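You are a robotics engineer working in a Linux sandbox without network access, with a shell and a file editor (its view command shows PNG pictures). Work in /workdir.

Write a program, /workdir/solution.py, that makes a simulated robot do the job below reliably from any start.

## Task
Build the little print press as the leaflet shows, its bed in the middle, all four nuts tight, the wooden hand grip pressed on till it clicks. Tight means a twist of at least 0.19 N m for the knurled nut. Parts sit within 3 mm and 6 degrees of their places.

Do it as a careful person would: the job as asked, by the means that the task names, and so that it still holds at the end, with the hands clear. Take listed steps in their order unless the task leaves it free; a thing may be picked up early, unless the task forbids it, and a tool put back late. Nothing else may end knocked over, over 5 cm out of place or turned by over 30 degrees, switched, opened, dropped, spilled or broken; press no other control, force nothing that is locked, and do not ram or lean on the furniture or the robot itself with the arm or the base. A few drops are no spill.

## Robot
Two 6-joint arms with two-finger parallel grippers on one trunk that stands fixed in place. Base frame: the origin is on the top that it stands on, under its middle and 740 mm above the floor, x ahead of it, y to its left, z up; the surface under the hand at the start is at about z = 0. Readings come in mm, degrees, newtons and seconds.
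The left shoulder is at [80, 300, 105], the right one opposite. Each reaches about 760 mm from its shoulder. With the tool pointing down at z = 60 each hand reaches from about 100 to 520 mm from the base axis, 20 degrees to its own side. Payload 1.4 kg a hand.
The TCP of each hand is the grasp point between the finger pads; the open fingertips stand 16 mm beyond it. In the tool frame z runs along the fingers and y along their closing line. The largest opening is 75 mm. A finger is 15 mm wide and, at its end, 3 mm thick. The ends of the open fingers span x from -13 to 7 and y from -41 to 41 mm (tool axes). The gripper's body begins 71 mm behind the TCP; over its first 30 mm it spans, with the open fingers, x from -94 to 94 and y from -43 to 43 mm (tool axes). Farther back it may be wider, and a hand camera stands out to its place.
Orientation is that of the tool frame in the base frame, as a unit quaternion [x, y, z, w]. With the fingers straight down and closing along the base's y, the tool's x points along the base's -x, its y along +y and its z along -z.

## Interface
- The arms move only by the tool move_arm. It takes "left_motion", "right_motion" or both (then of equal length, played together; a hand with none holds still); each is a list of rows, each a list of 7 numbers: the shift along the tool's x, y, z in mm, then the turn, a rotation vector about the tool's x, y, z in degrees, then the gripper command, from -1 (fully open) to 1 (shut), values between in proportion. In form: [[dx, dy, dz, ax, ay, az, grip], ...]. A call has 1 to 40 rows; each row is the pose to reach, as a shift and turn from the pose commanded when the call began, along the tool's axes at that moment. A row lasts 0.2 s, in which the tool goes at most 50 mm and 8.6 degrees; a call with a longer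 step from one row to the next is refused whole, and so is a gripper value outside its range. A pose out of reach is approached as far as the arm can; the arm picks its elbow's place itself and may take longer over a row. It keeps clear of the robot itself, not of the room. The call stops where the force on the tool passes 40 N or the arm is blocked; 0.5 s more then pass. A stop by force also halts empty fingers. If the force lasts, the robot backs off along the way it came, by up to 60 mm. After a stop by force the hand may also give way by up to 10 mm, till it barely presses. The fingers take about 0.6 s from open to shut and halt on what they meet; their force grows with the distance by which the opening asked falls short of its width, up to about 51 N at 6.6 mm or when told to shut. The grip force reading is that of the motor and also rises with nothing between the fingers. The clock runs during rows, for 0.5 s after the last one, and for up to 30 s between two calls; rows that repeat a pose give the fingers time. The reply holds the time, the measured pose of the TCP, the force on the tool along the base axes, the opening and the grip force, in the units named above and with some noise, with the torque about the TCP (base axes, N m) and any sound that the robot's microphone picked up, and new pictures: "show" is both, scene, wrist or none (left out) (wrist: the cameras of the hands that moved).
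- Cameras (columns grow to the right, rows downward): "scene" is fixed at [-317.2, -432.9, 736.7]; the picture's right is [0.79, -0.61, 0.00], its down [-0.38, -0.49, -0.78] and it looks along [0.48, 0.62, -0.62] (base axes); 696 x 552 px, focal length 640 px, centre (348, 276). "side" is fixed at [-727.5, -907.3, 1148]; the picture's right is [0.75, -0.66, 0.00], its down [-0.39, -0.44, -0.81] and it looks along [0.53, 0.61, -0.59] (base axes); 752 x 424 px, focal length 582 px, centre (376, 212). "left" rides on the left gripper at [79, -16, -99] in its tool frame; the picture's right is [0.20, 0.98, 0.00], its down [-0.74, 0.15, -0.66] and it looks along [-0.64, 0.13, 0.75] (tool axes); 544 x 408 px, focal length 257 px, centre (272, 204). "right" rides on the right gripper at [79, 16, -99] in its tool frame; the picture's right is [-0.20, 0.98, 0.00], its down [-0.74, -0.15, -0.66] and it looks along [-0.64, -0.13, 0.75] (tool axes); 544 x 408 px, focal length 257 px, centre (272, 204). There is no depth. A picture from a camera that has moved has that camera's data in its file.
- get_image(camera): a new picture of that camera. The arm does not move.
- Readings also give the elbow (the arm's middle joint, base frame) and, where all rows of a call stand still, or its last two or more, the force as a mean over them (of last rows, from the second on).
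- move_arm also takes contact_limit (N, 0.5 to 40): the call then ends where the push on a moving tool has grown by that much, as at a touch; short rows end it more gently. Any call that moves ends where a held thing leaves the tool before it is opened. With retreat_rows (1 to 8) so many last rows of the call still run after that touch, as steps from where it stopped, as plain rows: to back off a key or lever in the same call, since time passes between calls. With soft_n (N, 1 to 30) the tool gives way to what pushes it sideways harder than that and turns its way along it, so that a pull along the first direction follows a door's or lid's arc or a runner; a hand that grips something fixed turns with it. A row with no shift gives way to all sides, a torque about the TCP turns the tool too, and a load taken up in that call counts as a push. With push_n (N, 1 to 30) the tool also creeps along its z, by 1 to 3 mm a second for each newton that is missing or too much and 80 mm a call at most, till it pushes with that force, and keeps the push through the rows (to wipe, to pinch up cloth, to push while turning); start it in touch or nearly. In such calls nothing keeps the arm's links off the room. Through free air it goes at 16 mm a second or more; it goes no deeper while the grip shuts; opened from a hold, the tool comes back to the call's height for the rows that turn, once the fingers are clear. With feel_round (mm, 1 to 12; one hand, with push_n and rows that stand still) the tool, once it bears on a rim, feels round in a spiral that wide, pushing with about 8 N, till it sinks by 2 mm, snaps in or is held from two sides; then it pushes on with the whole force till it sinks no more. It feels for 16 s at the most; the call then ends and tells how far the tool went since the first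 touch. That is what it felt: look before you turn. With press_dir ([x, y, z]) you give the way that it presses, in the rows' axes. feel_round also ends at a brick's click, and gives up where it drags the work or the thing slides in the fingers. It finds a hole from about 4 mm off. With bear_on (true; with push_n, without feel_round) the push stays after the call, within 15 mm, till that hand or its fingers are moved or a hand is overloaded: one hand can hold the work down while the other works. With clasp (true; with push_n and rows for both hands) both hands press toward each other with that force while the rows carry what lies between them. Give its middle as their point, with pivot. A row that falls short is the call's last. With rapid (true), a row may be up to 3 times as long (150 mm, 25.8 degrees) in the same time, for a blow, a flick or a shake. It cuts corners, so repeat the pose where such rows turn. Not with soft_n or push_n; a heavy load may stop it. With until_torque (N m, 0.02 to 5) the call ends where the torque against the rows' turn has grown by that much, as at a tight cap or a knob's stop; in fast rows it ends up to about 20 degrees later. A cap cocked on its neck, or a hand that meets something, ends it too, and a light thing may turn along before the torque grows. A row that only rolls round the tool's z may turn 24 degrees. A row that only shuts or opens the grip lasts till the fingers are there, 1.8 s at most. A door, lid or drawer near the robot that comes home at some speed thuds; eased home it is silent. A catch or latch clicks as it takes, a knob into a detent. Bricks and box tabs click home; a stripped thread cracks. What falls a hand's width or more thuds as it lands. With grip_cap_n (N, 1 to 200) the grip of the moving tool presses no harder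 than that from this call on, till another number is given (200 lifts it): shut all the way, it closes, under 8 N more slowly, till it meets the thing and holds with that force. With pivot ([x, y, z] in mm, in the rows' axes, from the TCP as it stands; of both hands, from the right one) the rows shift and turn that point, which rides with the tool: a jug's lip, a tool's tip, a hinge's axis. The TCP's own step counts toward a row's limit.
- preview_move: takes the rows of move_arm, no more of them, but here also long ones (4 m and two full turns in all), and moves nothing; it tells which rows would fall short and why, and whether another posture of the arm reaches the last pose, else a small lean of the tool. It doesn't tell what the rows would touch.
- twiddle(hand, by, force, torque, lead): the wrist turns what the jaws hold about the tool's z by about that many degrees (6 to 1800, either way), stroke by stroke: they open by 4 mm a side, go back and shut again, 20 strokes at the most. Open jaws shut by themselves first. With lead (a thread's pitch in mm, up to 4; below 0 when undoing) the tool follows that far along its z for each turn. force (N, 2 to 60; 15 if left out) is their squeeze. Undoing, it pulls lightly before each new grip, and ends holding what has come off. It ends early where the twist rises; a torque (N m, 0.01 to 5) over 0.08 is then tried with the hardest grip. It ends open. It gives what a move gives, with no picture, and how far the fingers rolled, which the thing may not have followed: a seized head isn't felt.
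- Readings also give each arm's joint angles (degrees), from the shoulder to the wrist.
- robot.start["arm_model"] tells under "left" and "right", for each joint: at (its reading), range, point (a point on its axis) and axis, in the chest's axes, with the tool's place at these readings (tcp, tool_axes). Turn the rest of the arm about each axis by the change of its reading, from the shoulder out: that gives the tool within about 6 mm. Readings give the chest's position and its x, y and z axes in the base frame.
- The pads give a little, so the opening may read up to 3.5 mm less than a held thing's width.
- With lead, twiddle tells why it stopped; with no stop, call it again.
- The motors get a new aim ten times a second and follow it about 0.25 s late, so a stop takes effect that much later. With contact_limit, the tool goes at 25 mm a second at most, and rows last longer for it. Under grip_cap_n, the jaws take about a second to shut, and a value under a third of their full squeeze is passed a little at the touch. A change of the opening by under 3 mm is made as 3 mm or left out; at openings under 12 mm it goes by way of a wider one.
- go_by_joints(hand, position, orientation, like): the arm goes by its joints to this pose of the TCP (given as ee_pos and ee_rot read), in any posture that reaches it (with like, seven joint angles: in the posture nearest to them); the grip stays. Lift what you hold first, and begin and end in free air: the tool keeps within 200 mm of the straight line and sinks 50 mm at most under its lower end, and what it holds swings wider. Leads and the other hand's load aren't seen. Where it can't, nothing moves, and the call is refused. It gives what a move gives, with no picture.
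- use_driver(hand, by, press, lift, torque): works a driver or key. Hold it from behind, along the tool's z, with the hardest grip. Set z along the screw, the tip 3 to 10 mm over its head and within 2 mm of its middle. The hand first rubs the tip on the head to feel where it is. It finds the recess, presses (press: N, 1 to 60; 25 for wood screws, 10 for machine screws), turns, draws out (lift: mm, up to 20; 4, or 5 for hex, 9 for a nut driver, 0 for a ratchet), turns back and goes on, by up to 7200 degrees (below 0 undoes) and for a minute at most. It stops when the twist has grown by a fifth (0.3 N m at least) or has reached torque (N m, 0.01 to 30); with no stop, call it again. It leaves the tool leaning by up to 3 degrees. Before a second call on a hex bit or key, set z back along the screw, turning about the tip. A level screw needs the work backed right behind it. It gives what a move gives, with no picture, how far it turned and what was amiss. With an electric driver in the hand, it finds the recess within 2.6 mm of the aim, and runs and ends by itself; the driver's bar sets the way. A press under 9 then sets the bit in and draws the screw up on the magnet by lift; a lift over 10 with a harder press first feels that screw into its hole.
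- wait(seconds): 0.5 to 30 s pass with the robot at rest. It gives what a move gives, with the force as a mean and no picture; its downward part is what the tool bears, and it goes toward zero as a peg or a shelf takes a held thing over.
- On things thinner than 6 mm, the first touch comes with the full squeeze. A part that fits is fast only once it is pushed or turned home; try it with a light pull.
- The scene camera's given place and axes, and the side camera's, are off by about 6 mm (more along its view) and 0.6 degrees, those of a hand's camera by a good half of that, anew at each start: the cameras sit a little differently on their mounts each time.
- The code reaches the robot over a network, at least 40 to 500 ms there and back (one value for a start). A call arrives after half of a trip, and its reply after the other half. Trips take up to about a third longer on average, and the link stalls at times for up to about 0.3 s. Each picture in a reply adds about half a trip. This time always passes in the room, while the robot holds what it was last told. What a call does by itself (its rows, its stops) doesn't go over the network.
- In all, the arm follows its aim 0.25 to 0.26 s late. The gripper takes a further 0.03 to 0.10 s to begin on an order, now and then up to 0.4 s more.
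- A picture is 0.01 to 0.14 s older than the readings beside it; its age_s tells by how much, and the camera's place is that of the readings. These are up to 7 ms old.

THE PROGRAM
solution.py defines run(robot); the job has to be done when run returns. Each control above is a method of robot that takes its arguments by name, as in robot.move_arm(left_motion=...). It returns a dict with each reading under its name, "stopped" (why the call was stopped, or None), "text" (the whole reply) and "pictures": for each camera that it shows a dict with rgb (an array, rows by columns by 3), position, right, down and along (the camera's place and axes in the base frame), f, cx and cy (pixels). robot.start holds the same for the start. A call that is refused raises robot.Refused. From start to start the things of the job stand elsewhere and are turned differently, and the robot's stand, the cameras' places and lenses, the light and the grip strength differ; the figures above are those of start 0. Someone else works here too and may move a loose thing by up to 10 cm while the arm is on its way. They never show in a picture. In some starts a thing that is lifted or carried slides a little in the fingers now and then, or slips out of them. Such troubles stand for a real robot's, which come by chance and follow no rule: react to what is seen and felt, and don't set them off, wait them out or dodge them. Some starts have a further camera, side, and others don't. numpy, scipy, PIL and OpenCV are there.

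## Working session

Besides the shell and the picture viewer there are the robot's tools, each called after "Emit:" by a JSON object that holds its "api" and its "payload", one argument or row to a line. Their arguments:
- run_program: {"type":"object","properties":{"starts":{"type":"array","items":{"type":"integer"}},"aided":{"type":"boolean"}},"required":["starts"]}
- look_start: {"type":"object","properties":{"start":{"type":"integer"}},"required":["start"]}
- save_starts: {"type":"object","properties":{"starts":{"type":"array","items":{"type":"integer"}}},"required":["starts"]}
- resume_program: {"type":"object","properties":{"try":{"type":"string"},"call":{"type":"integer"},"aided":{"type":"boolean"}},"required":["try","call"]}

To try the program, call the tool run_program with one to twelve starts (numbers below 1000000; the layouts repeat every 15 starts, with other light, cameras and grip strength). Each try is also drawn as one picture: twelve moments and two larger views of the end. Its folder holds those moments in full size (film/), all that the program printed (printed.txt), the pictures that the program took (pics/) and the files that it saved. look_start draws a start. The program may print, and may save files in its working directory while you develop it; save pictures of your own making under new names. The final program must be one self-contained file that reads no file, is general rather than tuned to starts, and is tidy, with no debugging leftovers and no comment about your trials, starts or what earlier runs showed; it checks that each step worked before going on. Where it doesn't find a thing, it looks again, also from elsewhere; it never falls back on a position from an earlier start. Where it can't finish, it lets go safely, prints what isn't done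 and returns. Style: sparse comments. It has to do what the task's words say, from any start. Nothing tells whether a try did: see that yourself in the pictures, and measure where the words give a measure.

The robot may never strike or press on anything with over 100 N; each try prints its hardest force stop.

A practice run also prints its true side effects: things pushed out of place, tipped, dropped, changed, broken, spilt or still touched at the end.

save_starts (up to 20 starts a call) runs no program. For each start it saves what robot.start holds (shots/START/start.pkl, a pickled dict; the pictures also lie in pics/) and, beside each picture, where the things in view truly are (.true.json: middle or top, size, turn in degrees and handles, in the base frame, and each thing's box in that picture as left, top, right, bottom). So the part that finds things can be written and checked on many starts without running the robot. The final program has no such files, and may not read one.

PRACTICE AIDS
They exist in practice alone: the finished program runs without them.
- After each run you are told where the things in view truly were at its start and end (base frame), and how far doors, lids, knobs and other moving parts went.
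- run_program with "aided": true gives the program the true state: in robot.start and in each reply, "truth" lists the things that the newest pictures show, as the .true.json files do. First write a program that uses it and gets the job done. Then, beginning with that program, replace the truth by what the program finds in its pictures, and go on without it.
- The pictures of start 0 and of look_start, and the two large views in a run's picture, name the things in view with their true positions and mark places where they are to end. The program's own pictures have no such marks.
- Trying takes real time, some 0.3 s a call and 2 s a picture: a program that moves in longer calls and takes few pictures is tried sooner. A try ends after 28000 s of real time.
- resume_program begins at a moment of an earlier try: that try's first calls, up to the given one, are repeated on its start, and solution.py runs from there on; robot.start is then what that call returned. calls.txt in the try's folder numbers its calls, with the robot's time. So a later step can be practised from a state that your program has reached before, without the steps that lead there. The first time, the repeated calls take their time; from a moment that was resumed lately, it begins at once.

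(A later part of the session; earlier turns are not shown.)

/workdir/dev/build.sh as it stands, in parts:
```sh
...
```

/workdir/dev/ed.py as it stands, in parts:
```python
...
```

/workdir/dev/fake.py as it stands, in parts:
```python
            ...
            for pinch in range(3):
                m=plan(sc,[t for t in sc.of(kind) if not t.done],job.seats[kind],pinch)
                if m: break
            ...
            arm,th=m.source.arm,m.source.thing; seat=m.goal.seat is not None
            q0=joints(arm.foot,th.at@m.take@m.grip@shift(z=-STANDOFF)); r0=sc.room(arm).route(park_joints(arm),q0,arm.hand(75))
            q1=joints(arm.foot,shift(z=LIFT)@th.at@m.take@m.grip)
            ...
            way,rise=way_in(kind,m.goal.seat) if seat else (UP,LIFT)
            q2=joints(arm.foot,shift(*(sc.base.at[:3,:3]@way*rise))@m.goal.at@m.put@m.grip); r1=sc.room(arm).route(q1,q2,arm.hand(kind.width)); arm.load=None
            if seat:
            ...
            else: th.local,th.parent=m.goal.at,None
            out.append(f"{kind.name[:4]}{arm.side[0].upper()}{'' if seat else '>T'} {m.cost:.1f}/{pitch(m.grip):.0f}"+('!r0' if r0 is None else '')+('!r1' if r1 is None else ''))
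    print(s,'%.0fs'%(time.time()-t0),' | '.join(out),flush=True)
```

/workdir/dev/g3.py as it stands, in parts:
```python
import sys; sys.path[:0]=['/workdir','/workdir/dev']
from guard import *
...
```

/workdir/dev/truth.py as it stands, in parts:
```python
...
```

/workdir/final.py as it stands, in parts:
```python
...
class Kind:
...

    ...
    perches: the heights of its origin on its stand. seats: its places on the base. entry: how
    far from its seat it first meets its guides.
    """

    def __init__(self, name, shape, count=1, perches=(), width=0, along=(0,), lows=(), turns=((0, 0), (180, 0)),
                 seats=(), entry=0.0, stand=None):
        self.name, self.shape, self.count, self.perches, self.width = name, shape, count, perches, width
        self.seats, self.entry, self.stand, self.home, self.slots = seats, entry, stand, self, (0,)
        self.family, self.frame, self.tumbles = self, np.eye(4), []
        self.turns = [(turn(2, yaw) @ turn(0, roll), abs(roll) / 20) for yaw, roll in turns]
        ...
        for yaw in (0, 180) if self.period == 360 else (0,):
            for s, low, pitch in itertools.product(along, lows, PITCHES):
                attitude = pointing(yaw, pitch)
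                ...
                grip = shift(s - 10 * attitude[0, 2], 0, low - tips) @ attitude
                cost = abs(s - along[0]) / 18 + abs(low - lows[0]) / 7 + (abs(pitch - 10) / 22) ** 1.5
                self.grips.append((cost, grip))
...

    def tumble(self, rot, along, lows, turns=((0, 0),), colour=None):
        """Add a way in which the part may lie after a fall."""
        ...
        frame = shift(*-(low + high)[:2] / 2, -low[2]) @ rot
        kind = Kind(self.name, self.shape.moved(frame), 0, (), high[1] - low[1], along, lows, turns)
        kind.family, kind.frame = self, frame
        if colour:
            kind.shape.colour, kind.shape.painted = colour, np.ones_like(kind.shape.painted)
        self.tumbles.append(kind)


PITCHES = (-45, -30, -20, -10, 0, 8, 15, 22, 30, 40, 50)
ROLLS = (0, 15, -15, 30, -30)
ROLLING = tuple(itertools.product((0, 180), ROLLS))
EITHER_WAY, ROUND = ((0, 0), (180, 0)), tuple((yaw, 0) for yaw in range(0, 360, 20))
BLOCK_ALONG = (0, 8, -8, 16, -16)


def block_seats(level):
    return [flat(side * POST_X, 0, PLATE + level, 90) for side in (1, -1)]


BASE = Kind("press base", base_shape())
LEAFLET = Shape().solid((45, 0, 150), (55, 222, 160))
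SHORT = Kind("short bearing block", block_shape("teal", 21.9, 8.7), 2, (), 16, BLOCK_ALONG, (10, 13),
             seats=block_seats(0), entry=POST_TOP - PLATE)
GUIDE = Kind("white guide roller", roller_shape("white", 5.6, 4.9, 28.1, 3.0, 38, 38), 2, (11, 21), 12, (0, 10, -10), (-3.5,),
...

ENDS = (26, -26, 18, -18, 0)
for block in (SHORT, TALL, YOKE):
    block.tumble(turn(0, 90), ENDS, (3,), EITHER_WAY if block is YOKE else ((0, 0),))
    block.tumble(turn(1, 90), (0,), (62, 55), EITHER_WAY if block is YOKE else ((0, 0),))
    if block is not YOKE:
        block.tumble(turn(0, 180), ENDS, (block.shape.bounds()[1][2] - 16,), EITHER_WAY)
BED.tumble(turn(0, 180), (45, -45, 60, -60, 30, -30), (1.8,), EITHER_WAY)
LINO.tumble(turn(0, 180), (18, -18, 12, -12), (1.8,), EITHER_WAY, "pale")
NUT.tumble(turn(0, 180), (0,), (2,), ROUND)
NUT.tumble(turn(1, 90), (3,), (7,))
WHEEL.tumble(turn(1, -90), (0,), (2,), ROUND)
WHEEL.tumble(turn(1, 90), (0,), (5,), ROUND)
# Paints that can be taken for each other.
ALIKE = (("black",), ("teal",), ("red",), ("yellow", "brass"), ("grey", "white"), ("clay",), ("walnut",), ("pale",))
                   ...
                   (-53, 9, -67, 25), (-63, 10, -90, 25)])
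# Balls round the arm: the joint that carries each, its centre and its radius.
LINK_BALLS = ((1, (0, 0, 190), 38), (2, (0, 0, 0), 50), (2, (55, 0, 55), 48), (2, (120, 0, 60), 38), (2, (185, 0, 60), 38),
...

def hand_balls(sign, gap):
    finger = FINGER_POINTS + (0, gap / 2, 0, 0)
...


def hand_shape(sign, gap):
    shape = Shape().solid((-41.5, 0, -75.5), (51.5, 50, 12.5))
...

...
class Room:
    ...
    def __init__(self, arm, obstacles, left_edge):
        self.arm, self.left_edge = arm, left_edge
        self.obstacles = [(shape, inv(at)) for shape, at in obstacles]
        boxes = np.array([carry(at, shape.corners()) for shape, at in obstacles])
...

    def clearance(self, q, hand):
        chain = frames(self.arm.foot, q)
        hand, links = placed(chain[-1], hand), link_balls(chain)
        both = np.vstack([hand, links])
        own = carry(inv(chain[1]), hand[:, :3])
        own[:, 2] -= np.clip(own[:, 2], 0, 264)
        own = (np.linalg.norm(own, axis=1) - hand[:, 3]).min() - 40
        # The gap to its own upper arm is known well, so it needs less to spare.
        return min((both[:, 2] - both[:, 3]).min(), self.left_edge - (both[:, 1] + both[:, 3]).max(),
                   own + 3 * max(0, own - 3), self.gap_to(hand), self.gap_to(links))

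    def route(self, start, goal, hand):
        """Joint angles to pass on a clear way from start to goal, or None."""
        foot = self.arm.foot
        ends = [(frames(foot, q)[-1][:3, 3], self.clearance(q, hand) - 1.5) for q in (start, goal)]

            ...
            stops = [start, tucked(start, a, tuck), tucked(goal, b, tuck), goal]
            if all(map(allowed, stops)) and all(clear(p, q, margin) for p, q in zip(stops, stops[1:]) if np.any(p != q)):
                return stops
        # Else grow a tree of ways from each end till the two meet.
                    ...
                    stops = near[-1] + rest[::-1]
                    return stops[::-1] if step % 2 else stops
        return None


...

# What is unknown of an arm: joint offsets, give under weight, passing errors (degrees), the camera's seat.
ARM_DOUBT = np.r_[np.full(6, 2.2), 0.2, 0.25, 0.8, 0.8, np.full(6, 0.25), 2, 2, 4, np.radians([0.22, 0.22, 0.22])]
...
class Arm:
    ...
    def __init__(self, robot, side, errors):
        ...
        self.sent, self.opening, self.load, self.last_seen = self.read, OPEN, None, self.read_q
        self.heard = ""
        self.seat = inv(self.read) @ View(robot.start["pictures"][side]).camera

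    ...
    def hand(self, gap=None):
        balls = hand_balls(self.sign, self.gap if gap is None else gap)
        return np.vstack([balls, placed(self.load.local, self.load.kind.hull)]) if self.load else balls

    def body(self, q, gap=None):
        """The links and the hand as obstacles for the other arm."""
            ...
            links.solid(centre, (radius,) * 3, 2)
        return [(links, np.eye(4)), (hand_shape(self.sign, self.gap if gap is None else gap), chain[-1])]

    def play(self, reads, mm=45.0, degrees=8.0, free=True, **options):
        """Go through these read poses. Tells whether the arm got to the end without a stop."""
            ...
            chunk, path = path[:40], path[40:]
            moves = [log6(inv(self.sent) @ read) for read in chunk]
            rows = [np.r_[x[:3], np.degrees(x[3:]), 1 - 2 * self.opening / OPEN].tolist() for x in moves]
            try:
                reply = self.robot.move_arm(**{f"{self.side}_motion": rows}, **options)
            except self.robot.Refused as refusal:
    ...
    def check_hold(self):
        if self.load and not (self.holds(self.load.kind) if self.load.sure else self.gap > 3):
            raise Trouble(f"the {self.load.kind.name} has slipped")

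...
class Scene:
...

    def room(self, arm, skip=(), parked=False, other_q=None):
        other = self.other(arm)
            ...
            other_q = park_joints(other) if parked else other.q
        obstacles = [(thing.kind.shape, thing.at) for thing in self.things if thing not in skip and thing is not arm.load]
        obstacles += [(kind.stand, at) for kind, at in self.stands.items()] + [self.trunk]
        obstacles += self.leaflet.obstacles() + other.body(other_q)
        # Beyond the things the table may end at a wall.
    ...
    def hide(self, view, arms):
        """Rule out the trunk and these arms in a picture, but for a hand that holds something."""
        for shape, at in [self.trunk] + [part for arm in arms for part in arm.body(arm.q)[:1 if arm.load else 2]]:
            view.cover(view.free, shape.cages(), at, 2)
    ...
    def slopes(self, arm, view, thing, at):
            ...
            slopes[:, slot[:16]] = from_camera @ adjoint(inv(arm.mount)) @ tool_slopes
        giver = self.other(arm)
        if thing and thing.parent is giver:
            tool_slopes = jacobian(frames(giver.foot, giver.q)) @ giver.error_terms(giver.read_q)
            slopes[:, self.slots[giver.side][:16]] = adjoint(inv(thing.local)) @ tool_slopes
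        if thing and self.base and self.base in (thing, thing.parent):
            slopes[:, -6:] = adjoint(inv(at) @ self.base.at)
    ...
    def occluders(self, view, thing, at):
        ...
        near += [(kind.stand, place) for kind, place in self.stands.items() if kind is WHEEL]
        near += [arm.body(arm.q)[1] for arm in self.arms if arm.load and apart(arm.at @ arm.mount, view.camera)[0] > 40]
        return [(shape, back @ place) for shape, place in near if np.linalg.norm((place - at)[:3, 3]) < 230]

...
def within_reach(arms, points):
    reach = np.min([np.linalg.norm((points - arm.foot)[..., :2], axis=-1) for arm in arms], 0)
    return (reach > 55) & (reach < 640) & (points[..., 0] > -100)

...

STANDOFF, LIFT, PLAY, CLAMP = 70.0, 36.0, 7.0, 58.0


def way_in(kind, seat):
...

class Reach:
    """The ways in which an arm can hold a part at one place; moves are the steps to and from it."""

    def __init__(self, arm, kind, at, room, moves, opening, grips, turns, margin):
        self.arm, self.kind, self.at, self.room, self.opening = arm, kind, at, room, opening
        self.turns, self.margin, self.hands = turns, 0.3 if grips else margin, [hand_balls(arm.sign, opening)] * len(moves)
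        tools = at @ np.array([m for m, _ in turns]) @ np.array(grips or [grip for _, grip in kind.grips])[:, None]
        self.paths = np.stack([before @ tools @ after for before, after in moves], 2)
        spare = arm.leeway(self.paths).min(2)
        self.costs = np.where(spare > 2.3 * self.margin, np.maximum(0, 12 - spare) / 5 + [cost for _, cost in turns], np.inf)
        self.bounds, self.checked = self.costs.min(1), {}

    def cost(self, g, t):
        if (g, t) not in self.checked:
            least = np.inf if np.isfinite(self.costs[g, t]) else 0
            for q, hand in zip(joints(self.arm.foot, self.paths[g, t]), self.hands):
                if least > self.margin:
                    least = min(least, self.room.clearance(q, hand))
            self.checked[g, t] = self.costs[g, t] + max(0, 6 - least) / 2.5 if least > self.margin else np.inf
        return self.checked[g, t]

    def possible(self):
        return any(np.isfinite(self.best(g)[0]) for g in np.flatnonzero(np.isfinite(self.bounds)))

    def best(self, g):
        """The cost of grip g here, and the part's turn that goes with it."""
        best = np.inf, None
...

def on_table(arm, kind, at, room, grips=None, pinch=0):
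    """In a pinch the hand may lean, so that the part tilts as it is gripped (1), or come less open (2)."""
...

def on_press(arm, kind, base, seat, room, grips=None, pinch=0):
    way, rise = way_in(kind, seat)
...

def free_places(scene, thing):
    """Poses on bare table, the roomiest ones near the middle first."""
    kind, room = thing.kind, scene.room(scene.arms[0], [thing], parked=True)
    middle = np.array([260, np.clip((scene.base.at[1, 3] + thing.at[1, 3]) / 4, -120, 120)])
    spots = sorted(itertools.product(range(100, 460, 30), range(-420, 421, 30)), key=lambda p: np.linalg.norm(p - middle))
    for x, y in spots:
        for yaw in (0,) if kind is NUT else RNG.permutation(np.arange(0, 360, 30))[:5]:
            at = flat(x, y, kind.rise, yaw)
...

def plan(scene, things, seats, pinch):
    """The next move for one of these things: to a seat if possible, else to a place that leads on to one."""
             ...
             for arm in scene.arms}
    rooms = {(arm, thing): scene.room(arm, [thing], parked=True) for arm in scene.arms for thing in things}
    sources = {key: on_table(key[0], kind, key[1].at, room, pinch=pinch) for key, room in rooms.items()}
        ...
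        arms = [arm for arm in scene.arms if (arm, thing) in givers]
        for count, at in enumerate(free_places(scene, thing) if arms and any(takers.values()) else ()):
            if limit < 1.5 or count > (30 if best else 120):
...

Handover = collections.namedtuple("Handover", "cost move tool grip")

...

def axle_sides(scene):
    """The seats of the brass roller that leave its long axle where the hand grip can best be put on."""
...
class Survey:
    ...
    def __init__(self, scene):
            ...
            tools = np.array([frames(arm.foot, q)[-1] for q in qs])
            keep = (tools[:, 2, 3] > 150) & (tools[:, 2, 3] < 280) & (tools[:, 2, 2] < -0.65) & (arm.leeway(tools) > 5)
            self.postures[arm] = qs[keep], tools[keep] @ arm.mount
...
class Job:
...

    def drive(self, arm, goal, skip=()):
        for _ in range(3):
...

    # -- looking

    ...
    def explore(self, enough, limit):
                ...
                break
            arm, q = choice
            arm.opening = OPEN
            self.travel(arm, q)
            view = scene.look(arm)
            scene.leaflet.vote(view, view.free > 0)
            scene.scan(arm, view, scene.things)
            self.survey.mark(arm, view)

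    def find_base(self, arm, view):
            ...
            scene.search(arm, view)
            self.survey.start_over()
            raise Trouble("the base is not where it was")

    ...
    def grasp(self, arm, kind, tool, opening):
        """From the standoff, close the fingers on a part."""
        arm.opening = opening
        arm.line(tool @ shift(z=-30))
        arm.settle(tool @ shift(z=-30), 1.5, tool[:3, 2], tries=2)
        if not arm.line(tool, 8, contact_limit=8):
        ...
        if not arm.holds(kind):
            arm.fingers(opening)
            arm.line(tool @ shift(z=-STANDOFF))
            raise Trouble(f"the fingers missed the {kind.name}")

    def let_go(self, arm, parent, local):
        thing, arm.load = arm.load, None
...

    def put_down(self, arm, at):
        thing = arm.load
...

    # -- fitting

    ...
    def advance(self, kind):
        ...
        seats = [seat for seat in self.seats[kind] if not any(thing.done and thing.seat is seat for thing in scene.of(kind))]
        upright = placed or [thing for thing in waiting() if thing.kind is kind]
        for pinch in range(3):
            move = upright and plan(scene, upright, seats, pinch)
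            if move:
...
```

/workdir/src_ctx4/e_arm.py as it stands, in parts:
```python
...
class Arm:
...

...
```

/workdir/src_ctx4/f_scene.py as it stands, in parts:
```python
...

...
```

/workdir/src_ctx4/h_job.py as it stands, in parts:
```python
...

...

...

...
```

View /workdir/v/a.png

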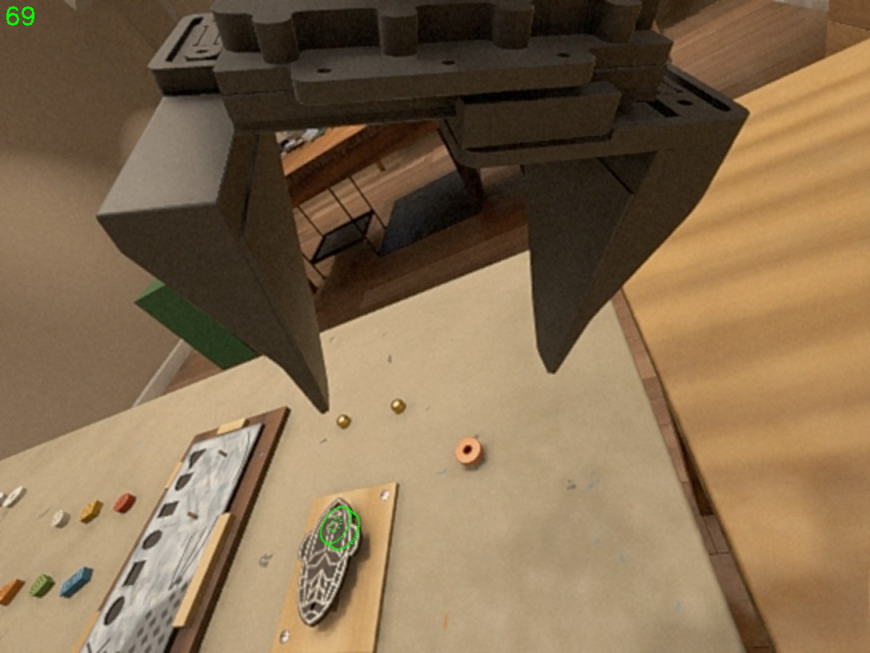

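```bash
cd /workdir; cat > /tmp/e1.py <<'E'
import sys; sys.path.insert(0,'/workdir/dev')
from ed import *
# ---- body
cut('d','def hand_balls(sign, gap):','def hand_shape','''Hand = collections.namedtuple("Hand", "balls guards")
MIRROR = (1, -1, 1, 1)


def hand_balls(sign, gap):
    finger, guard = FINGER_POINTS + (0, gap / 2, 0, 0), FINGER_GUARDS + (0, gap / 2, 0, 0)
    return Hand(np.vstack([finger, finger * MIRROR, PALM, housing_balls(sign)]),
                np.vstack([guard, guard * MIRROR, (85, -19 * sign, -110, 23)]))


def guard_gap(foot, q, guards):
    """About how far a hand is from where the robot halts it, short of its own feet and upper arm."""
    chain = frames(foot, q)
    points, other = carry(chain[-1], guards[:, :3]), foot * (1, -1, 1)
    starts = np.array([carry(chain[1], (-9, 0, -16)), carry(chain[0], (8, 0, -1)), other, foot - (0, 67, 67), other - (0, 67, 67)])
    runs = np.array([280 * chain[1][:3, 2], UP, UP, (0, 134, 0), (0, 134, 0)])
    off = points[:, None] - starts
    off -= np.clip((off * runs).sum(2) / (runs ** 2).sum(1), 0, 1)[..., None] * runs
    return (np.linalg.norm(off, axis=2) - (40, 48, 55, 38, 38) - guards[:, 3:]).min()


''')
sub('d','''# Balls round the arm:''','''# The balls by which the robot itself reckons a finger.
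FINGER_GUARDS = np.array([(2, 3, 2, 13), (0, 17, -52, 17), (-33, -12, -53, 45)])
# Balls round the arm:''')
sub('d','''        self.arm, self.left_edge = arm, left_edge
''','''        self.arm, self.left_edge, self.offset = arm, left_edge, arm.q - arm.read_q
''')
cut('d','    def clearance(self, q, hand):','        foot = self.arm.foot','''    def clearance(self, q, hand):
        chain = frames(self.arm.foot, q)
        balls, links = placed(chain[-1], hand.balls), link_balls(chain)
        both = np.vstack([balls, links])
        own = carry(inv(chain[1]), balls[:, :3])
        own[:, 2] -= np.clip(own[:, 2], 0, 264)
        own = (np.linalg.norm(own, axis=1) - balls[:, 3]).min() - 40
        own = min(own, (guard_gap(self.arm.foot, q - self.offset, hand.guards) + 2) / 2.3)
        # The gap to its own body is known well, so it needs less to spare.
        return min((both[:, 2] - both[:, 3]).min(), self.left_edge - (both[:, 1] + both[:, 3]).max(),
                   own + 3 * max(0, own - 5), self.gap_to(balls), self.gap_to(links))

    def routes(self, start, goal, hand):
        """Clear ways from start to goal, each as the joint angles to pass."""
''')
sub('d','''if np.any(p != q)):
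                return stops''','''if np.any(p != q)):
                yield stops''')
sub('d','''                    return stops[::-1] if step % 2 else stops
        return None
''','''                    yield stops[::-1] if step % 2 else stops
''')
# ---- arm
sub('e','''        self.heard = ""
''','''        self.heard, self.failed = "", []
''')
sub('e','''        balls = hand_balls(self.sign, self.gap if gap is None else gap)
        return np.vstack([balls, placed(self.load.local, self.load.kind.hull)]) if self.load else balls
''','''        hand = hand_balls(self.sign, self.gap if gap is None else gap)
        return hand._replace(balls=np.vstack([hand.balls, placed(self.load.local, self.load.kind.hull)])) if self.load else hand
''')
sub('e','''    def play(self, reads,''','''    def motion(self, reads):
        moves = [log6(inv(self.sent) @ read) for read in reads]
        return {f"{self.side}_motion": [np.r_[x[:3], np.degrees(x[3:]), 1 - 2 * self.opening / OPEN].tolist() for x in moves]}

    def may(self, stops):
        """Ask whether the robot would let the arm go through these joint angles, for its own body."""
        lengths = np.r_[0, np.cumsum(np.abs(np.diff(stops, axis=0)).max(1) + 1e-3)]
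        marks = np.unique(np.r_[np.linspace(0, lengths[-1], 20), lengths[-20:]])[1:]
        path = np.transpose([np.interp(marks, lengths, angles) for angles in np.transpose(stops)])
        try:
            return "robot's body" not in self.robot.preview_move(**self.motion(map(self.as_read, path)))["text"]
        except self.robot.Refused:
            return True

    def play(self, reads,''')
sub('e','''            moves = [log6(inv(self.sent) @ read) for read in chunk]
            rows = [np.r_[x[:3], np.degrees(x[3:]), 1 - 2 * self.opening / OPEN].tolist() for x in moves]
            try:
                reply = self.robot.move_arm(**{f"{self.side}_motion": rows}, **options)''','''            try:
                reply = self.robot.move_arm(**self.motion(chunk), **options)''')
sub('e','''# What is unknown of an arm''','''class Slip(Trouble):
    """A held part has moved in the fingers or left them."""


# What is unknown of an arm''')
sub('e','raise Trouble(f"the {self.load.kind.name} has slipped")','raise Slip(f"the {self.load.kind.name} has slipped")')
# ---- scene
sub('f','(points[..., 0] > -100)','(points[..., 0] > -100) & (points[..., 1] > -690)')
sub('f','''        giver = self.other(arm)
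        if thing and thing.parent is giver:
            tool_slopes = jacobian(frames(giver.foot, giver.q)) @ giver.error_terms(giver.read_q)
            slopes[:, self.slots[giver.side][:16]] = adjoint(inv(thing.local)) @ tool_slopes
''','')
sub('f','''        near += [arm.body(arm.q)[1] for arm in self.arms if arm.load and apart(arm.at @ arm.mount, view.camera)[0] > 40]
''','')
cut('f','    def room(self','        obstacles = [(thing','''    def room(self, arm, skip=(), parked=False):
        other = self.other(arm)
''')
sub('f','other.body(other_q)','other.body(park_joints(other) if parked else other.q)')
sub('f','''        """Rule out the trunk and these arms in a picture, but for a hand that holds something."""
        for shape, at in [self.trunk] + [part for arm in arms for part in arm.body(arm.q)[:1 if arm.load else 2]]:''','''        """Rule out the trunk and these arms in a picture."""
        for shape, at in [self.trunk] + [part for arm in arms for part in arm.body(arm.q)]:''')
sub('e','def body(self, q, gap=None):','def body(self, q):')
sub('e','hand_shape(self.sign, self.gap if gap is None else gap)','hand_shape(self.sign, self.gap)')
# ---- parts
sub('b','''    far from its seat it first meets its guides.
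    """''','''    far from its seat it first meets its guides. flips: the turns in a hand that it takes to set it upright.
    """''')
sub('b','seats=(), entry=0.0, stand=None):','seats=(), entry=0.0, stand=None, flips=0):')
sub('b','self.family, self.frame, self.tumbles = self, np.eye(4), []','self.family, self.frame, self.tumbles, self.flips = self, np.eye(4), [], flips')
sub('b','itertools.product(along, lows, PITCHES)','itertools.product(along, lows, range(-70, 71, 5) if flips else PITCHES)')
sub('b','(abs(pitch - 10) / 22) ** 1.5','(abs(pitch - 10) / (50 if flips else 22)) ** 1.5')
sub('b','def tumble(self, rot, along,','def tumble(self, rot, flips, along,')
sub('b','along, lows, turns)\n        kind.family','along, lows, turns, flips=flips)\n        kind.family')
sub('b','''        self.tumbles.append(kind)
''','''        self.tumbles.append(kind)

    def ways_down(self, rest):
        """Poses in which a held part can be let go to lie as rest, in the axes of that, each with its cost."""
        links = [np.eye(4)] if rest is self else [rest.frame @ m @ inv(self.frame) for m, _ in self.family.turns]
        links = {tuple(link[2, :3].round(2) + 0): link for link in links if abs(link[2, 1]) < 0.01}
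        points, ways = np.vstack(self.shape.cages()), []
        for link in links.values():
            length, height = np.ptp(carry(link, points) @ np.c_[np.cross(link[:3, 1], UP), UP], axis=0)
            balance = np.degrees(np.arctan2(length, height))
            tilts = [tilt for tilt in range(-80, 81, 5 if self.flips else 10) if abs(tilt) < balance - 7]
            for (m, cost), tilt in itertools.product(rest.turns, tilts):
                level, tilted = carry(m @ link, points), carry(m @ link @ turn(1, tilt), points)
                pivot = tilted[:, 2].argmin()
                way = shift(*(level - tilted)[pivot, :2], -rest.rise - tilted[pivot, 2]) @ m @ link @ turn(1, tilt)
                ways.append((way, cost + 3 * (tilt / balance) ** 2 + abs(tilt) / 30))
        return ways
''')
cut('b','ENDS = (26','# Paints that','''ENDS = (26, -26, 18, -18, 0)
for block in (SHORT, TALL, YOKE):
    block.tumble(turn(0, 90), 2, ENDS, (3,), EITHER_WAY if block is YOKE else ((0, 0),))
    block.tumble(turn(1, 90), 1, (0, 4, -4), (60, 50), EITHER_WAY if block is YOKE else ((0, 0),))
    if block is not YOKE:
        block.tumble(turn(0, 180), 2, ENDS, (block.shape.bounds()[1][2] - 17,), EITHER_WAY)
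BED.tumble(turn(0, 180), 1, (70, -70, 55, -55, 30, -30), (1.8,), EITHER_WAY)
LINO.tumble(turn(0, 180), 1, (18, -18, 23, -23, 0), (1.8,), EITHER_WAY, "pale")
NUT.tumble(turn(0, 180), 2, (0,), (3, 6), ROUND)
NUT.tumble(turn(1, 90), 1, (3, 5), (7, 4))
WHEEL.tumble(turn(1, -90), 1, (0,), (2,), ROUND)
WHEEL.tumble(turn(1, 90), 1, (0,), (5,), ROUND)
''')
# ---- plan
cut('g','class Reach:','    def possible','''class Reach:
    """The ways in which an arm can hold a part at one place; moves are the steps to and from it."""

    def __init__(self, arm, kind, at, room, moves, opening, grips, turns, margin):
        self.arm, self.kind, self.at, self.room, self.moves, self.opening = arm, kind, at, room, moves, opening
        self.turns, self.margin, self.hands = turns, 0.3 if grips else margin, [hand_balls(arm.sign, opening)] * len(moves)
        self.grips = grips or [grip for _, grip in kind.grips]
        tools = at @ np.array([m for m, _ in turns]) @ np.array(self.grips)[:, None]
        aloft = (tools[..., 2, :] @ np.c_[HAND_CORNERS[:, :3], np.ones(len(HAND_CORNERS))].T > HAND_CORNERS[:, 3]).all(2)
        spare = np.zeros(aloft.shape)
        spare[aloft] = np.min([arm.leeway(before @ tools[aloft] @ after) for before, after in moves], 0)
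        self.costs = np.where(spare > 2.3 * self.margin, np.maximum(0, 12 - spare) / 5 + [cost for _, cost in turns], np.inf)
        for tool in arm.failed:
            self.costs += 4 * np.exp(-(((tools - tool) / (0.4, 0.4, 0.4, 20)) ** 2).sum((2, 3)))
        self.bounds, self.checked = self.costs.min(1), {}

    def cost(self, g, t):
        if (g, t) not in self.checked:
            least, tool = np.inf if np.isfinite(self.costs[g, t]) else -np.inf, self.at @ self.turns[t][0] @ self.grips[g]
            for (before, after), hand in zip(self.moves, self.hands):
                if least > self.margin:
                    least = min(least, self.room.clearance(joints(self.arm.foot, before @ tool @ after), hand))
            self.checked[g, t] = self.costs[g, t] + max(0, 6 - least) / 2.5 if least > self.margin else np.inf
        return self.checked[g, t]

''')
sub('g','''STANDOFF, LIFT, PLAY, CLAMP = 70.0, 36.0, 7.0, 58.0
''','''STANDOFF, LIFT, PLAY, CLAMP = 70.0, 36.0, 7.0, 58.0
HAND_CORNERS = np.array([(85, 0, -107, 24), (-90, 0, -63, 1)])
''')
cut('g','def on_table','def on_press','''def on_table(arm, kind, at, room, grips=None, pinch=0, turns=None):
    """In a pinch the hand may lean, so that the part tilts as it is gripped (1), or come less open (2)."""
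    same, turns = np.eye(4), turns or kind.turns
    if pinch == 1 and not kind.rolls:
        neck = shift(z=kind.shape.bounds()[1][2] - 8)
        turns = [(m @ neck @ turn(0, lean) @ inv(neck), cost + abs(lean) / 5) for m, cost in turns for lean in (0, 10, -10, 20, -20)]
    moves = [(same, shift(z=-d)) for d in (0, 18, 42, STANDOFF)] + [(shift(z=d), same) for d in (LIFT / 2, LIFT)]
    opening = min(OPEN, kind.width + 2 * (PLAY, PLAY + 2, PLAY / 2)[pinch])
    reach = Reach(arm, kind, at, room, moves, opening, grips, turns, 0.6 if pinch else 1.3)
    reach.pinch, reach.seat, reach.rest, reach.hands[3] = pinch, None, kind, hand_balls(arm.sign, OPEN)
    return reach


''')
sub('g','''def free_places(scene, thing):
    """Poses on bare table, the roomiest ones near the middle first."""
    kind, room = thing.kind, scene.room(scene.arms[0], [thing], parked=True)
''','''def free_places(scene, thing, kind):
    """Poses on bare table for a thing that is to lie as this kind, those near the middle first."""
    room = scene.room(scene.arms[0], [thing], parked=True)
''')
sub('g','(0,) if kind is NUT else RNG','(0,) if kind.period <= 20 else RNG')
cut('g','def plan(scene','    rooms = {','''def seat_goals(scene, things, seats, pinch):
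    rooms = {arm: scene.room(arm, things, parked=True) for arm in scene.arms}
    return {arm: [on_press(arm, things[0].kind, scene.base, seat, rooms[arm], pinch=pinch) for seat in seats] for arm in rooms}


def turn_goals(scene, thing):
    """Places to put a fallen part down at, turned in the hand so that it lies nearer to the right way up."""
    kind, goals = thing.kind, {arm: [] for arm in scene.arms}
    for rest in [kind.family] + kind.family.tumbles:
        ways = [(m, cost + 4 * rest.flips) for m, cost in kind.ways_down(rest)] if rest.flips < kind.flips else []
        for at in itertools.islice(free_places(scene, thing, rest), 0, 72 if ways else 0, 3):
            for arm in scene.arms:
                goals[arm].append(on_table(arm, kind, at, scene.room(arm, [thing], parked=True), turns=ways))
                goals[arm][-1].rest = rest
    return goals


def plan(scene, things, goals, pinch):
    """The next move for one of these things: to a goal if possible, else to a place that leads on to one."""
    kind = things[0].kind
''')
sub('g','free_places(scene, thing) if arms','free_places(scene, thing, kind) if arms')
cut('g','Handover = collections','def axle_sides','')
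sub('g','(tools[:, 2, 2] < -0.65) & (arm.leeway(tools) > 5)','(tools[:, 2, 2] < -0.65) & (tools[:, 1, 3] > -580)\n            keep &= arm.leeway(tools) > 5')
# ---- job
cut('h','    def drive(self','    # -- looking','''    def drive(self, arm, goal):
        for _ in range(3):
            room, hand = self.scene.room(arm), arm.hand(max(arm.gap, arm.opening))
            stops = next(filter(arm.may, itertools.islice(room.routes(arm.q, goal, hand), 12)), None)
            arrived = stops is not None and arm.follow(stops)
            note("no way", arm.side, stops is None, arm.q, goal) if not arrived else None  #D
            arm.check_hold()
            if arrived:
                return
            self.edge_out(arm, room, hand)
        raise Trouble("no clear way for the arm")

    def edge_out(self, arm, room, hand):
        """Make a short move to where there is more room, upward if that will do."""
        steps = joints(arm.foot, np.array([shift(*RNG.normal((0, 0, 6), 11)) @ arm.at @ exp6(np.r_[0, 0, 0, RNG.normal(0, 0.05, 3)])
                                           for _ in range(80)]))
        steps = [q for q in steps if leeway(arm.foot, q - room.offset) > 1.5 and np.abs(q - arm.q).max() < 20]
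        steps.sort(key=lambda q: -sum(room.clearance(p, hand) for p in ((arm.q + q) / 2, q)) - frames(arm.foot, q)[-1][2, 3] / 2)
        for q in steps[:8]:
            if arm.may([arm.q, q]):
                arm.follow([arm.q, q])
                return

''')
sub('h','''            arm, q = choice
            arm.opening = OPEN
            self.travel(arm, q)
''','''            arm, q = choice
            arm.opening = OPEN
            try:
                self.travel(arm, q)
            except Trouble as trouble:
                print(f"Trouble: {trouble}.")
''')
sub('h','''        arm.opening = opening
        arm.line(tool @ shift(z=-30))
''','''        arm.fingers(opening)
        if not arm.may([arm.q] + [joints(arm.foot, tool @ shift(z=-d)) for d in (30, 0)]):
            raise Trouble(f"the arm's own body is in the way to the {kind.name}")
        arm.line(tool @ shift(z=-30))
''')
cut('h','    def put_down','    # -- fitting','''    def put_down(self, goal, put):
        arm, thing, at = goal.arm, goal.arm.load, goal.at @ put
        self.travel(arm, joints(arm.foot, shift(z=LIFT) @ at @ inv(thing.local)))
        if thing.sure:
            planned = thing.local
            self.sight(arm, base=False)
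            reach = on_table(arm, thing.kind, goal.at, self.scene.room(arm), [inv(thing.local)], turns=[(put, 0)])
            reach.margin = -2
            if np.hypot(*apart(planned, thing.local)) > 3 and not np.isfinite(reach.cost(0, 0)):
                raise Slip(f"the {thing.kind.name} has slid in the fingers")
            arm.line(shift(z=8) @ at @ inv(thing.local))
            arm.settle(shift(z=8) @ at @ inv(thing.local), 2, tries=1)
        arm.line(shift(z=-4) @ at @ inv(thing.local), 2, contact_limit=4, free=False)
        thing.sure &= arm.holds(thing.kind)
        self.let_go(arm, None, shift(*(thing.at - at)[:2, 3]) @ goal.at)
        arm.fingers(min(OPEN, thing.kind.width + 2 * PLAY))
        arm.line(arm.at @ shift(z=-STANDOFF))
        thing.kind, thing.eye, thing.nearest = goal.rest, None, 0 if goal.rest is thing.kind else np.inf

    def lay_down(self, arm):
        """Put the held thing on the table, wherever this grip allows."""
        thing, room = arm.load, self.scene.room(arm, parked=True)
        ways = thing.kind.ways_down(thing.kind)
        for count, at in enumerate(itertools.islice(free_places(self.scene, thing, thing.kind), 900)):
            goal = on_table(arm, thing.kind, at, room, [inv(thing.local)], turns=ways)
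            cost, put = goal.best(0)
            if cost < 1 + count / 25:
                return self.put_down(goal, put)
        raise Trouble(f"no place to put the {thing.kind.name} down")

    def empty(self, arm):
        """After trouble: lay down what the hand still holds, or note that it fell."""
        thing = arm.load
        for _ in range(3):
            if arm.load and arm.gap > 3:
                thing.sure &= arm.holds(thing.kind)
                try:
                    self.lay_down(arm)
                except Trouble as trouble:
                    print(f"Trouble: {trouble}.")
        if arm.load:
            if arm.gap > 3:
                arm.line(shift(z=-thing.at[2, 3]) @ arm.at, 4, contact_limit=5, free=False)
            self.let_go(arm, None, flat(*thing.at[:2, 3], thing.kind.rise, heading(thing.at)))
            thing.sure, thing.eye = False, None
            arm.line(arm.at @ shift(z=-25))
        if not thing.sure:
            self.scene.fallen.add(thing.kind.family)
            self.survey.start_over()
            self.overlook()

    def carry_out(self, move):
        """Make a planned move. Where a grip or a way of putting fails, it is chosen less readily from then on."""
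        source, goal = move.source, move.goal
        tool = source.at @ move.take @ move.grip
        try:
            if self.pick(move):
                tool = goal.at @ move.put @ move.grip
                if goal.seat is None:
                    self.put_down(goal, move.put)
                else:
                    self.deliver(goal.arm, goal.seat, move.put)
        except Trouble as trouble:
            if not isinstance(trouble, Slip):
                source.arm.failed.append(tool)
            raise

''')
cut('h','        upright = placed or','        self.survey.start_over()\n        raise Trouble(f"no way to take','''        upright = placed or [thing for thing in waiting() if thing.kind is kind]
        choices = [upright] * bool(upright) + [[thing] for thing in waiting() if thing.kind is not kind]
        for things, pinch in itertools.product(choices, range(3)):
            goals = seat_goals(scene, things, seats, pinch) if things is upright else turn_goals(scene, things[0])
            move = plan(scene, things, goals, pinch)
            if move:
                note("PLAN", kind.name, move.source.arm.side, "cost", move.cost, "from", move.source.at[:3, 3], "to", move.goal.at[:3, 3], "grip", move.grip[:3, 3], np.degrees(np.arccos(-move.grip[2, 2])) * np.sign(-move.grip[2, 0]), move.goal.seat is not None, pinch, move.source.kind.flips)  #D
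                return self.carry_out(move)
        for thing in waiting():
            thing.sure = False
''')
E
python /tmp/e1.py && sh dev/build.sh && python dev/lint.py final.py | grep undef; grep -n "\.route(\|skip" src/*.py | head -20
```

```text
src/f_scene.py:66:    def room(self, arm, skip=(), parked=False):
src/f_scene.py:68:        obstacles = [(thing.kind.shape, thing.at) for thing in self.things if thing not in skip and thing is not arm.load]
```

```bash
cd /workdir; python - <<'E'
s=open('dev/fake.py').read()
s=s.replace("m=plan(sc,[t for t in sc.of(kind) if not t.done],job.seats[kind],pinch)","ts=[t for t in sc.of(kind) if not t.done]; m=plan(sc,ts,seat_goals(sc,ts,job.seats[kind],pinch),pinch)")
s=s.replace("r0=sc.room(arm).route(park_joints(arm),q0,arm.hand(75))","r0=next(sc.room(arm).routes(park_joints(arm),q0,arm.hand(75)),None)")
s=s.replace("r1=sc.room(arm).route(q1,q2,arm.hand(kind.width))","r1=next(sc.room(arm).routes(q1,q2,arm.hand(kind.width)),None)")
s=s.replace("""+('!r0' if""","""+(lambda g:' g%.0f'%g if g<12 else '')(min(guard_gap(arm.foot,joints(arm.foot,m.source.at@m.take@m.grip@shift(z=-d)),hand_balls(arm.sign,gap).guards) for d,gap in ((0,m.source.opening),(30,m.source.opening),(70,75))))+('!r0' if""")
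open('dev/fake.py','w').write(s)
E
cat > dev/exp.py <<'E'
import dbg,sol
from dbg import note
from sol import *
def fresh(spy): sol.run(spy)
def resumed(job):
    note('LEFT',job.build())
    for arm in job.scene.arms: job.park(arm)
E
export OMP_NUM_THREADS=1; (timeout 560 python dev/fake.py 1 5 6 12 13 14 3 > /tmp/a1 2>&1 & timeout 560 python dev/fake.py 0 2 4 7 8 9 10 11 > /tmp/a2 2>&1; wait); cat /tmp/a1 /tmp/a2
```

```text
1 43s shorR 2.0/15 | shorR 2.0/15 | whitR 1.6/15 | whitR 2.1/15 | steeR 4.3/15 | bedR 4.3/40 | linoL 4.9/30 | tallL 1.6/15 | pinch1 | tallL>T 6.3/0 g12 | tallR 0.1/15 | sides2 | brasR 0.3/8 | yokeR 1.7/15 | yokeL>T 0.5/8 | yokeR 1.7/15 | nutR 0.0/8 | nutR 0.0/8 | nutR 0.0/8 | nutR 2.4/-20 | handR 3.1/-10
5 20s shorL 2.0/15 | shorL 4.6/15 g3 | whitL 1.8/22 | whitR 1.8/22 | steeL 0.4/22 | bedL 4.2/40 | linoL 2.4/8 | tallL 0.3/8 | tallL 2.2/8 | sides2 | brasL 0.6/15 | yokeL 1.7/15 | yokeL 1.7/15 | nutR 0.1/15 | nutR 0.4/22 | nutR 0.9/30 | nutR>T 1.7/-10 | nutL 0.0/8 | handR>T 0.1/15 | handL 3.6/-10
6 25s shorL 2.0/15 | shorL 2.0/15 | whitR 0.1/15 | whitR 1.7/15 | steeR 0.4/22 | bedL 5.9/22 | linoL 2.8/22 | tallL 0.1/15 | tallL>T 3.3/-20 | tallL 0.1/15 | sides1 | brasR 1.3/8 | yokeL 1.7/15 | yokeL 1.7/8 | nutR 0.0/8 | nutR 0.0/8 | nutR 0.1/15 | nutR 0.1/15 | handR>T 0.0/8 | handL 2.0/-10
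12 38s shorR 2.2/15 g10 | shorR 2.9/15 | whitR 0.1/15 | whitR 2.6/22 | steeR 0.4/22 | bedL 4.9/-20 | linoL 5.0/15 | tallL 1.5/8 | tallR 3.6/40 | sides1 | brasR 0.7/22 | yokeL 2.8/8 | pinch1 | yokeR 9.1/50 | nutR 0.0/8 | nutR 0.1/15 | nutR 0.1/15 | nutR 1.5/-10 | handR 2.1/-10
13 29s shorL 2.5/15 | shorL 3.1/15 | whitL 0.1/15 | whitL 2.4/22 | steeL 0.4/22 | bedL 4.3/-20 | linoL 6.4/-30 g6 | tallL 1.1/15 | tallL 1.5/15 | sides1 | brasR>T 0.6/15 | brasL 0.3/8 | yokeL 2.1/15 | pinch1 | yokeL 5.0/22 | nutL 0.9/30 | nutL 0.9/30 | nutR>T 0.1/15 | nutL 0.1/8 | nutR>T 0.0/8 | nutL 0.1/15 | handR 3.8/-10
14 45s shorR 2.0/15 | shorR 2.8/15 | whitR 1.5/15 | whitR 2.0/22 | steeR 0.4/22 | bedR 4.2/40 | pinch2 | linoR 5.5/-10 g-0 | tallR 0.2/15 | tallL>T 1.9/8 | tallR 0.9/30 | sides1 | brasR 2.3/8 | yokeR 1.7/15 | yokeR 2.5/15 | nutR 0.0/8 | nutR 0.0/8 | nutR 0.1/15 | nutR 1.6/30 | handR>T 0.3/0 | handL 3.4/50
3 29s shorL 2.0/15 | shorL 2.6/40 | whitR 0.1/15 | whitR 2.6/22 | steeR 0.7/22 | bedL 4.9/-20 | linoL 2.5/15 | tallL 0.1/15 | tallL 0.9/30 | sides1 | brasR 1.1/22 | yokeL 1.8/15 | yokeL>T 0.8/0 | yokeL 1.8/22 | nutL 0.0/8 | nutL 0.1/15 | nutR 0.1/15 | nutR 0.4/22 | handR 2.3/-10
0 24s shorL 3.2/8 | shorL>T 0.1/15 | shorR 2.7/40 | whitL 0.1/15 | whitL 1.6/15 | steeL 0.5/15 | bedL 4.8/-20 | linoL 3.8/0 | tallL 1.5/8 | tallL>T 0.0/8 | tallR 1.6/40 | sides1 | brasL 0.3/8 | yokeL 2.7/8 | yokeL 6.6/8 | nutL 0.0/8 | nutL 0.0/8 | nutR 0.9/30 | nutR 1.7/40 | handR 3.8/-10
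2 16s shorR 2.0/15 | shorR 2.6/40 | whitR 1.5/15 | whitR 3.2/22 | steeR 0.4/22 | bedL 4.5/-20 | linoR 2.8/22 | tallL 0.4/15 | tallL 1.2/30 | sides2 | brasR 0.7/22 | yokeL 1.7/15 | yokeL 2.3/30 | nutR 0.1/15 | nutR 0.1/15 | nutR 0.4/22 | nutR 0.9/30 | handR 3.4/-10
4 22s shorL 1.9/8 | shorR 3.4/30 | whitL 1.6/15 | whitR 2.3/15 | steeL 0.4/22 | bedL 4.2/40 | linoL 2.4/8 | tallL 0.1/15 | tallL 0.1/15 | sides2 | brasR 1.2/30 | yokeL 1.7/15 | yokeL 1.7/8 | nutL 0.0/8 | nutR 0.4/22 | nutL 0.9/-10 | nutR 1.5/30 | handR>T 0.0/8 | handR 3.4/50
7 26s shorR 2.0/15 | shorR 2.0/15 | whitR 1.5/15 | whitR 2.4/22 | steeR 0.7/15 | bedL 3.5/-20 | linoR 2.5/15 | tallR 0.1/15 | tallL 0.8/22 | sides2 | brasR 0.3/8 | yokeL 1.9/22 | yokeL 5.1/-20 | nutR 0.0/8 | nutR 0.0/8 | nutR 0.0/8 | nutR 0.4/22 | handR 5.6/-10
8 18s shorR 2.0/15 | shorL 2.0/15 | whitR 0.5/15 | whitR 1.8/15 | steeR 0.4/22 | bedL 3.9/-20 | linoR 3.0/15 | tallL 0.2/15 | tallL 1.8/22 | sides2 | brasR 0.4/15 | yokeL 1.7/15 | yokeL 3.7/-10 | nutR 0.0/8 | nutR 0.1/15 | nutR 0.1/15 | nutR 2.4/-10 g10 | handR 6.2/-20
9 45s shorL 2.0/15 | pinch1 | shorL 5.7/8 g12 | whitR 0.1/15 | whitR 1.5/15 | steeR 0.4/22 | bedL 5.8/22 | linoR>T 1.3/15 | linoL 2.5/15 | tallL 0.1/15 | tallL 0.6/15 | sides2 | brasR 0.4/15 | yokeL 1.7/15 | yokeL 1.8/15 | nutR 0.1/15 | nutR 0.1/15 | nutR 0.6/22 | nutR 0.6/22 | handR>T 0.3/0 | handR 3.7/50
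10 25s shorR 1.9/8 | shorR 1.9/8 | whitR 0.7/15 | whitR 2.1/15 | steeR 0.8/22 | bedR 5.2/30 | linoR 2.4/8 | tallR 0.0/8 | tallL>T 0.3/0 | tallR 0.1/15 | sides2 | brasR 0.9/15 | yokeR 1.7/15 | yokeR 1.8/15 | nutR 0.0/8 | nutR 0.0/8 | nutR 0.0/8 | nutR 0.6/22 | handR>T 0.1/15 | handR 2.0/-10
11 48s shorL 2.0/15 | shorR 2.6/40 | whitR 1.5/15 | whitR 3.2/22 | steeL 0.4/22 | bedL 4.2/40 | linoL 2.5/15 | tallL 0.1/15 | tallL 0.3/15 | sides2 | brasL 0.4/15 | yokeL 1.7/15 | yokeL 1.7/15 | nutL 0.1/8 | nutR 0.1/15 | nutR 0.1/15 | nutL 0.4/15 | handR>T 1.2/0 g9 | handR 3.6/50
```

```bash
cd /workdir; cat > dev/drop.py <<'E'
# planner-only check of recoveries from falls
import sys; sys.path[:0]=['/workdir','/workdir/dev']
from fake import *
rng=np.random.default_rng(int(sys.argv[1]))
for fam in PARTS:
  for v in fam.tumbles:
   for rep in range(int(sys.argv[2])):
    s=int(rng.integers(15)); job=setup(s); sc=job.scene; t0=time.time()
    for kind in PARTS[:PARTS.index(fam)]:
        for t,se in zip(sc.of(kind),kind.seats): t.local,t.parent,t.done=se,sc.base,True
    th=sc.of(fam)[0]; room=sc.room(sc.arms[0],[th],parked=True)
    while True:
        u=rng.random(); p=th.at[:2,3]*u+sc.base.at[:2,3]*(1-u)+rng.normal(0,60,2); at=flat(*p,0,rng.uniform(0,360))
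        if room.gap_to(placed(at,v.hull))>2: break
    th.kind,th.local=v,at; out=[]
    for n in range(5):
        if th.kind is fam: break
        for pinch in range(3):
            m=plan(sc,[th],turn_goals(sc,th),pinch)
            if m: break
        if not m: out.append('NONE'); break
        arm=m.source.arm; tl=m.goal.at@m.put@m.grip
        q0=joints(arm.foot,th.at@m.take@m.grip@shift(z=-STANDOFF)); r0=next(sc.room(arm).routes(park_joints(arm),q0,arm.hand(75)),None)
        q1=joints(arm.foot,shift(z=LIFT)@th.at@m.take@m.grip); th.local,th.parent,arm.load=inv(m.grip),arm,th
        r1=next(sc.room(arm).routes(q1,joints(arm.foot,shift(z=LIFT)@tl),arm.hand(th.kind.width)),None); arm.load=None
        tilt=np.degrees(np.arccos(min(1,np.abs(m.put[2,:3]).max())))
        out.append('%s%s f%d>%d %.1f p%.0f>%.0f t%.0f'%(arm.side[0],'*'*pinch,th.kind.flips,m.goal.rest.flips,m.cost,pitch(m.grip),pitch(tl),tilt)+('!r0' if r0 is None else '')+('!r1' if r1 is None else ''))
        th.kind,th.local,th.parent=m.goal.rest,m.goal.at,None
    print(fam.name[:5],fam.tumbles.index(v),'L',s,p.round(),'%.0fs'%(time.time()-t0),' | '.join(out),flush=True)
E
export OMP_NUM_THREADS=1; (timeout 400 python dev/drop.py 1 1 > /tmp/a1 2>&1 & timeout 400 python dev/drop.py 2 1 > /tmp/a2 2>&1; wait); cat /tmp/a1 /tmp/a2
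```

```text
short 0 L 7 [133.  32.] 22s l f2>1 8.4 p-30>60 t0 | l f1>0 0.7 p35>-45 t10
short 1 L 7 [91. 91.] 15s l f1>0 0.7 p35>-45 t10
short 2 L 5 [211. 340.] 14s l f2>1 6.6 p-20>65 t5 | l f1>0 2.2 p10>60 t40
bed 0 L 6 [250. 132.] 9s l f1>0 8.9 p-10>90 t10
lino  0 L 13 [232. 193.] 5s r f1>0 10.1 p45>-60 t15
tall  0 L 2 [233. 318.] 12s l f2>1 5.8 p-25>65 t0 | r f1>0 0.9 p40>-40 t10
tall  1 L 13 [319. 441.] 7s l f1>0 2.3 p5>60 t35
tall  2 L 3 [301. 193.] 13s l f2>1 5.4 p45>-35 t10 | r f1>0 0.8 p45>-40 t5
yoke 0 L 9 [ 177. -114.] 122s r f2>2 2.4 p10>10 t0 | r f2>1 5.8 p-25>65 t0 | r f1>0 1.4 p-10>55 t25
yoke 1 L 1 [221.  32.] 23s l f1>0 2.1 p5>60 t35
nut 0 L 1 [ -67. -292.] 36s r f2>1 6.6 p-30>45 t15 | r f1>0 4.0 p0>45 t45
short 0 L 12 [136. 159.] 22s r f2>1 6.2 p45>-45 t0 | l f1>0 1.2 p35>-40 t15
short 1 L 3 [234. -22.] 8s l f1>0 0.9 p50>-35 t5
short 2 L 8 [403.  64.] 21s l f2>1 7.3 p40>-50 t0 | r f1>0 0.7 p35>-45 t10
bed 0 L 7 [279. 128.] 7s r f1>0 6.3 p-30>85 t25
lino  0 L 11 [308. 228.] 8s l f1>0 9.9 p45>-60 t15
tall  0 L 7 [58. 95.] 10s l f2>1 6.6 p-40>50 t0 | l f1>0 2.5 p10>60 t40
tall  1 L 6 [265. 132.] 11s l f1>0 0.9 p55>-35 t0
tall  2 L 14 [225. -99.] 8s r f2>1 5.2 p-15>65 t10 | r f1>0 2.7 p15>65 t40
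yoke 0 L 11 [142. 181.] 102s l f2>2 2.4 p5>5 t0 | r f2>1 5.8 p-25>65 t0 | l f1>0 2.1 p-5>55 t30
yoke 1 L 7 [260. 481.] 2s l f1>0 1.9 p5>60 t35
nut 0 L 14 [ 277. -170.] 36s r f2>1 6.7 p45>-40 t5 | r f1>0 2.3 p15>-40 t35
```

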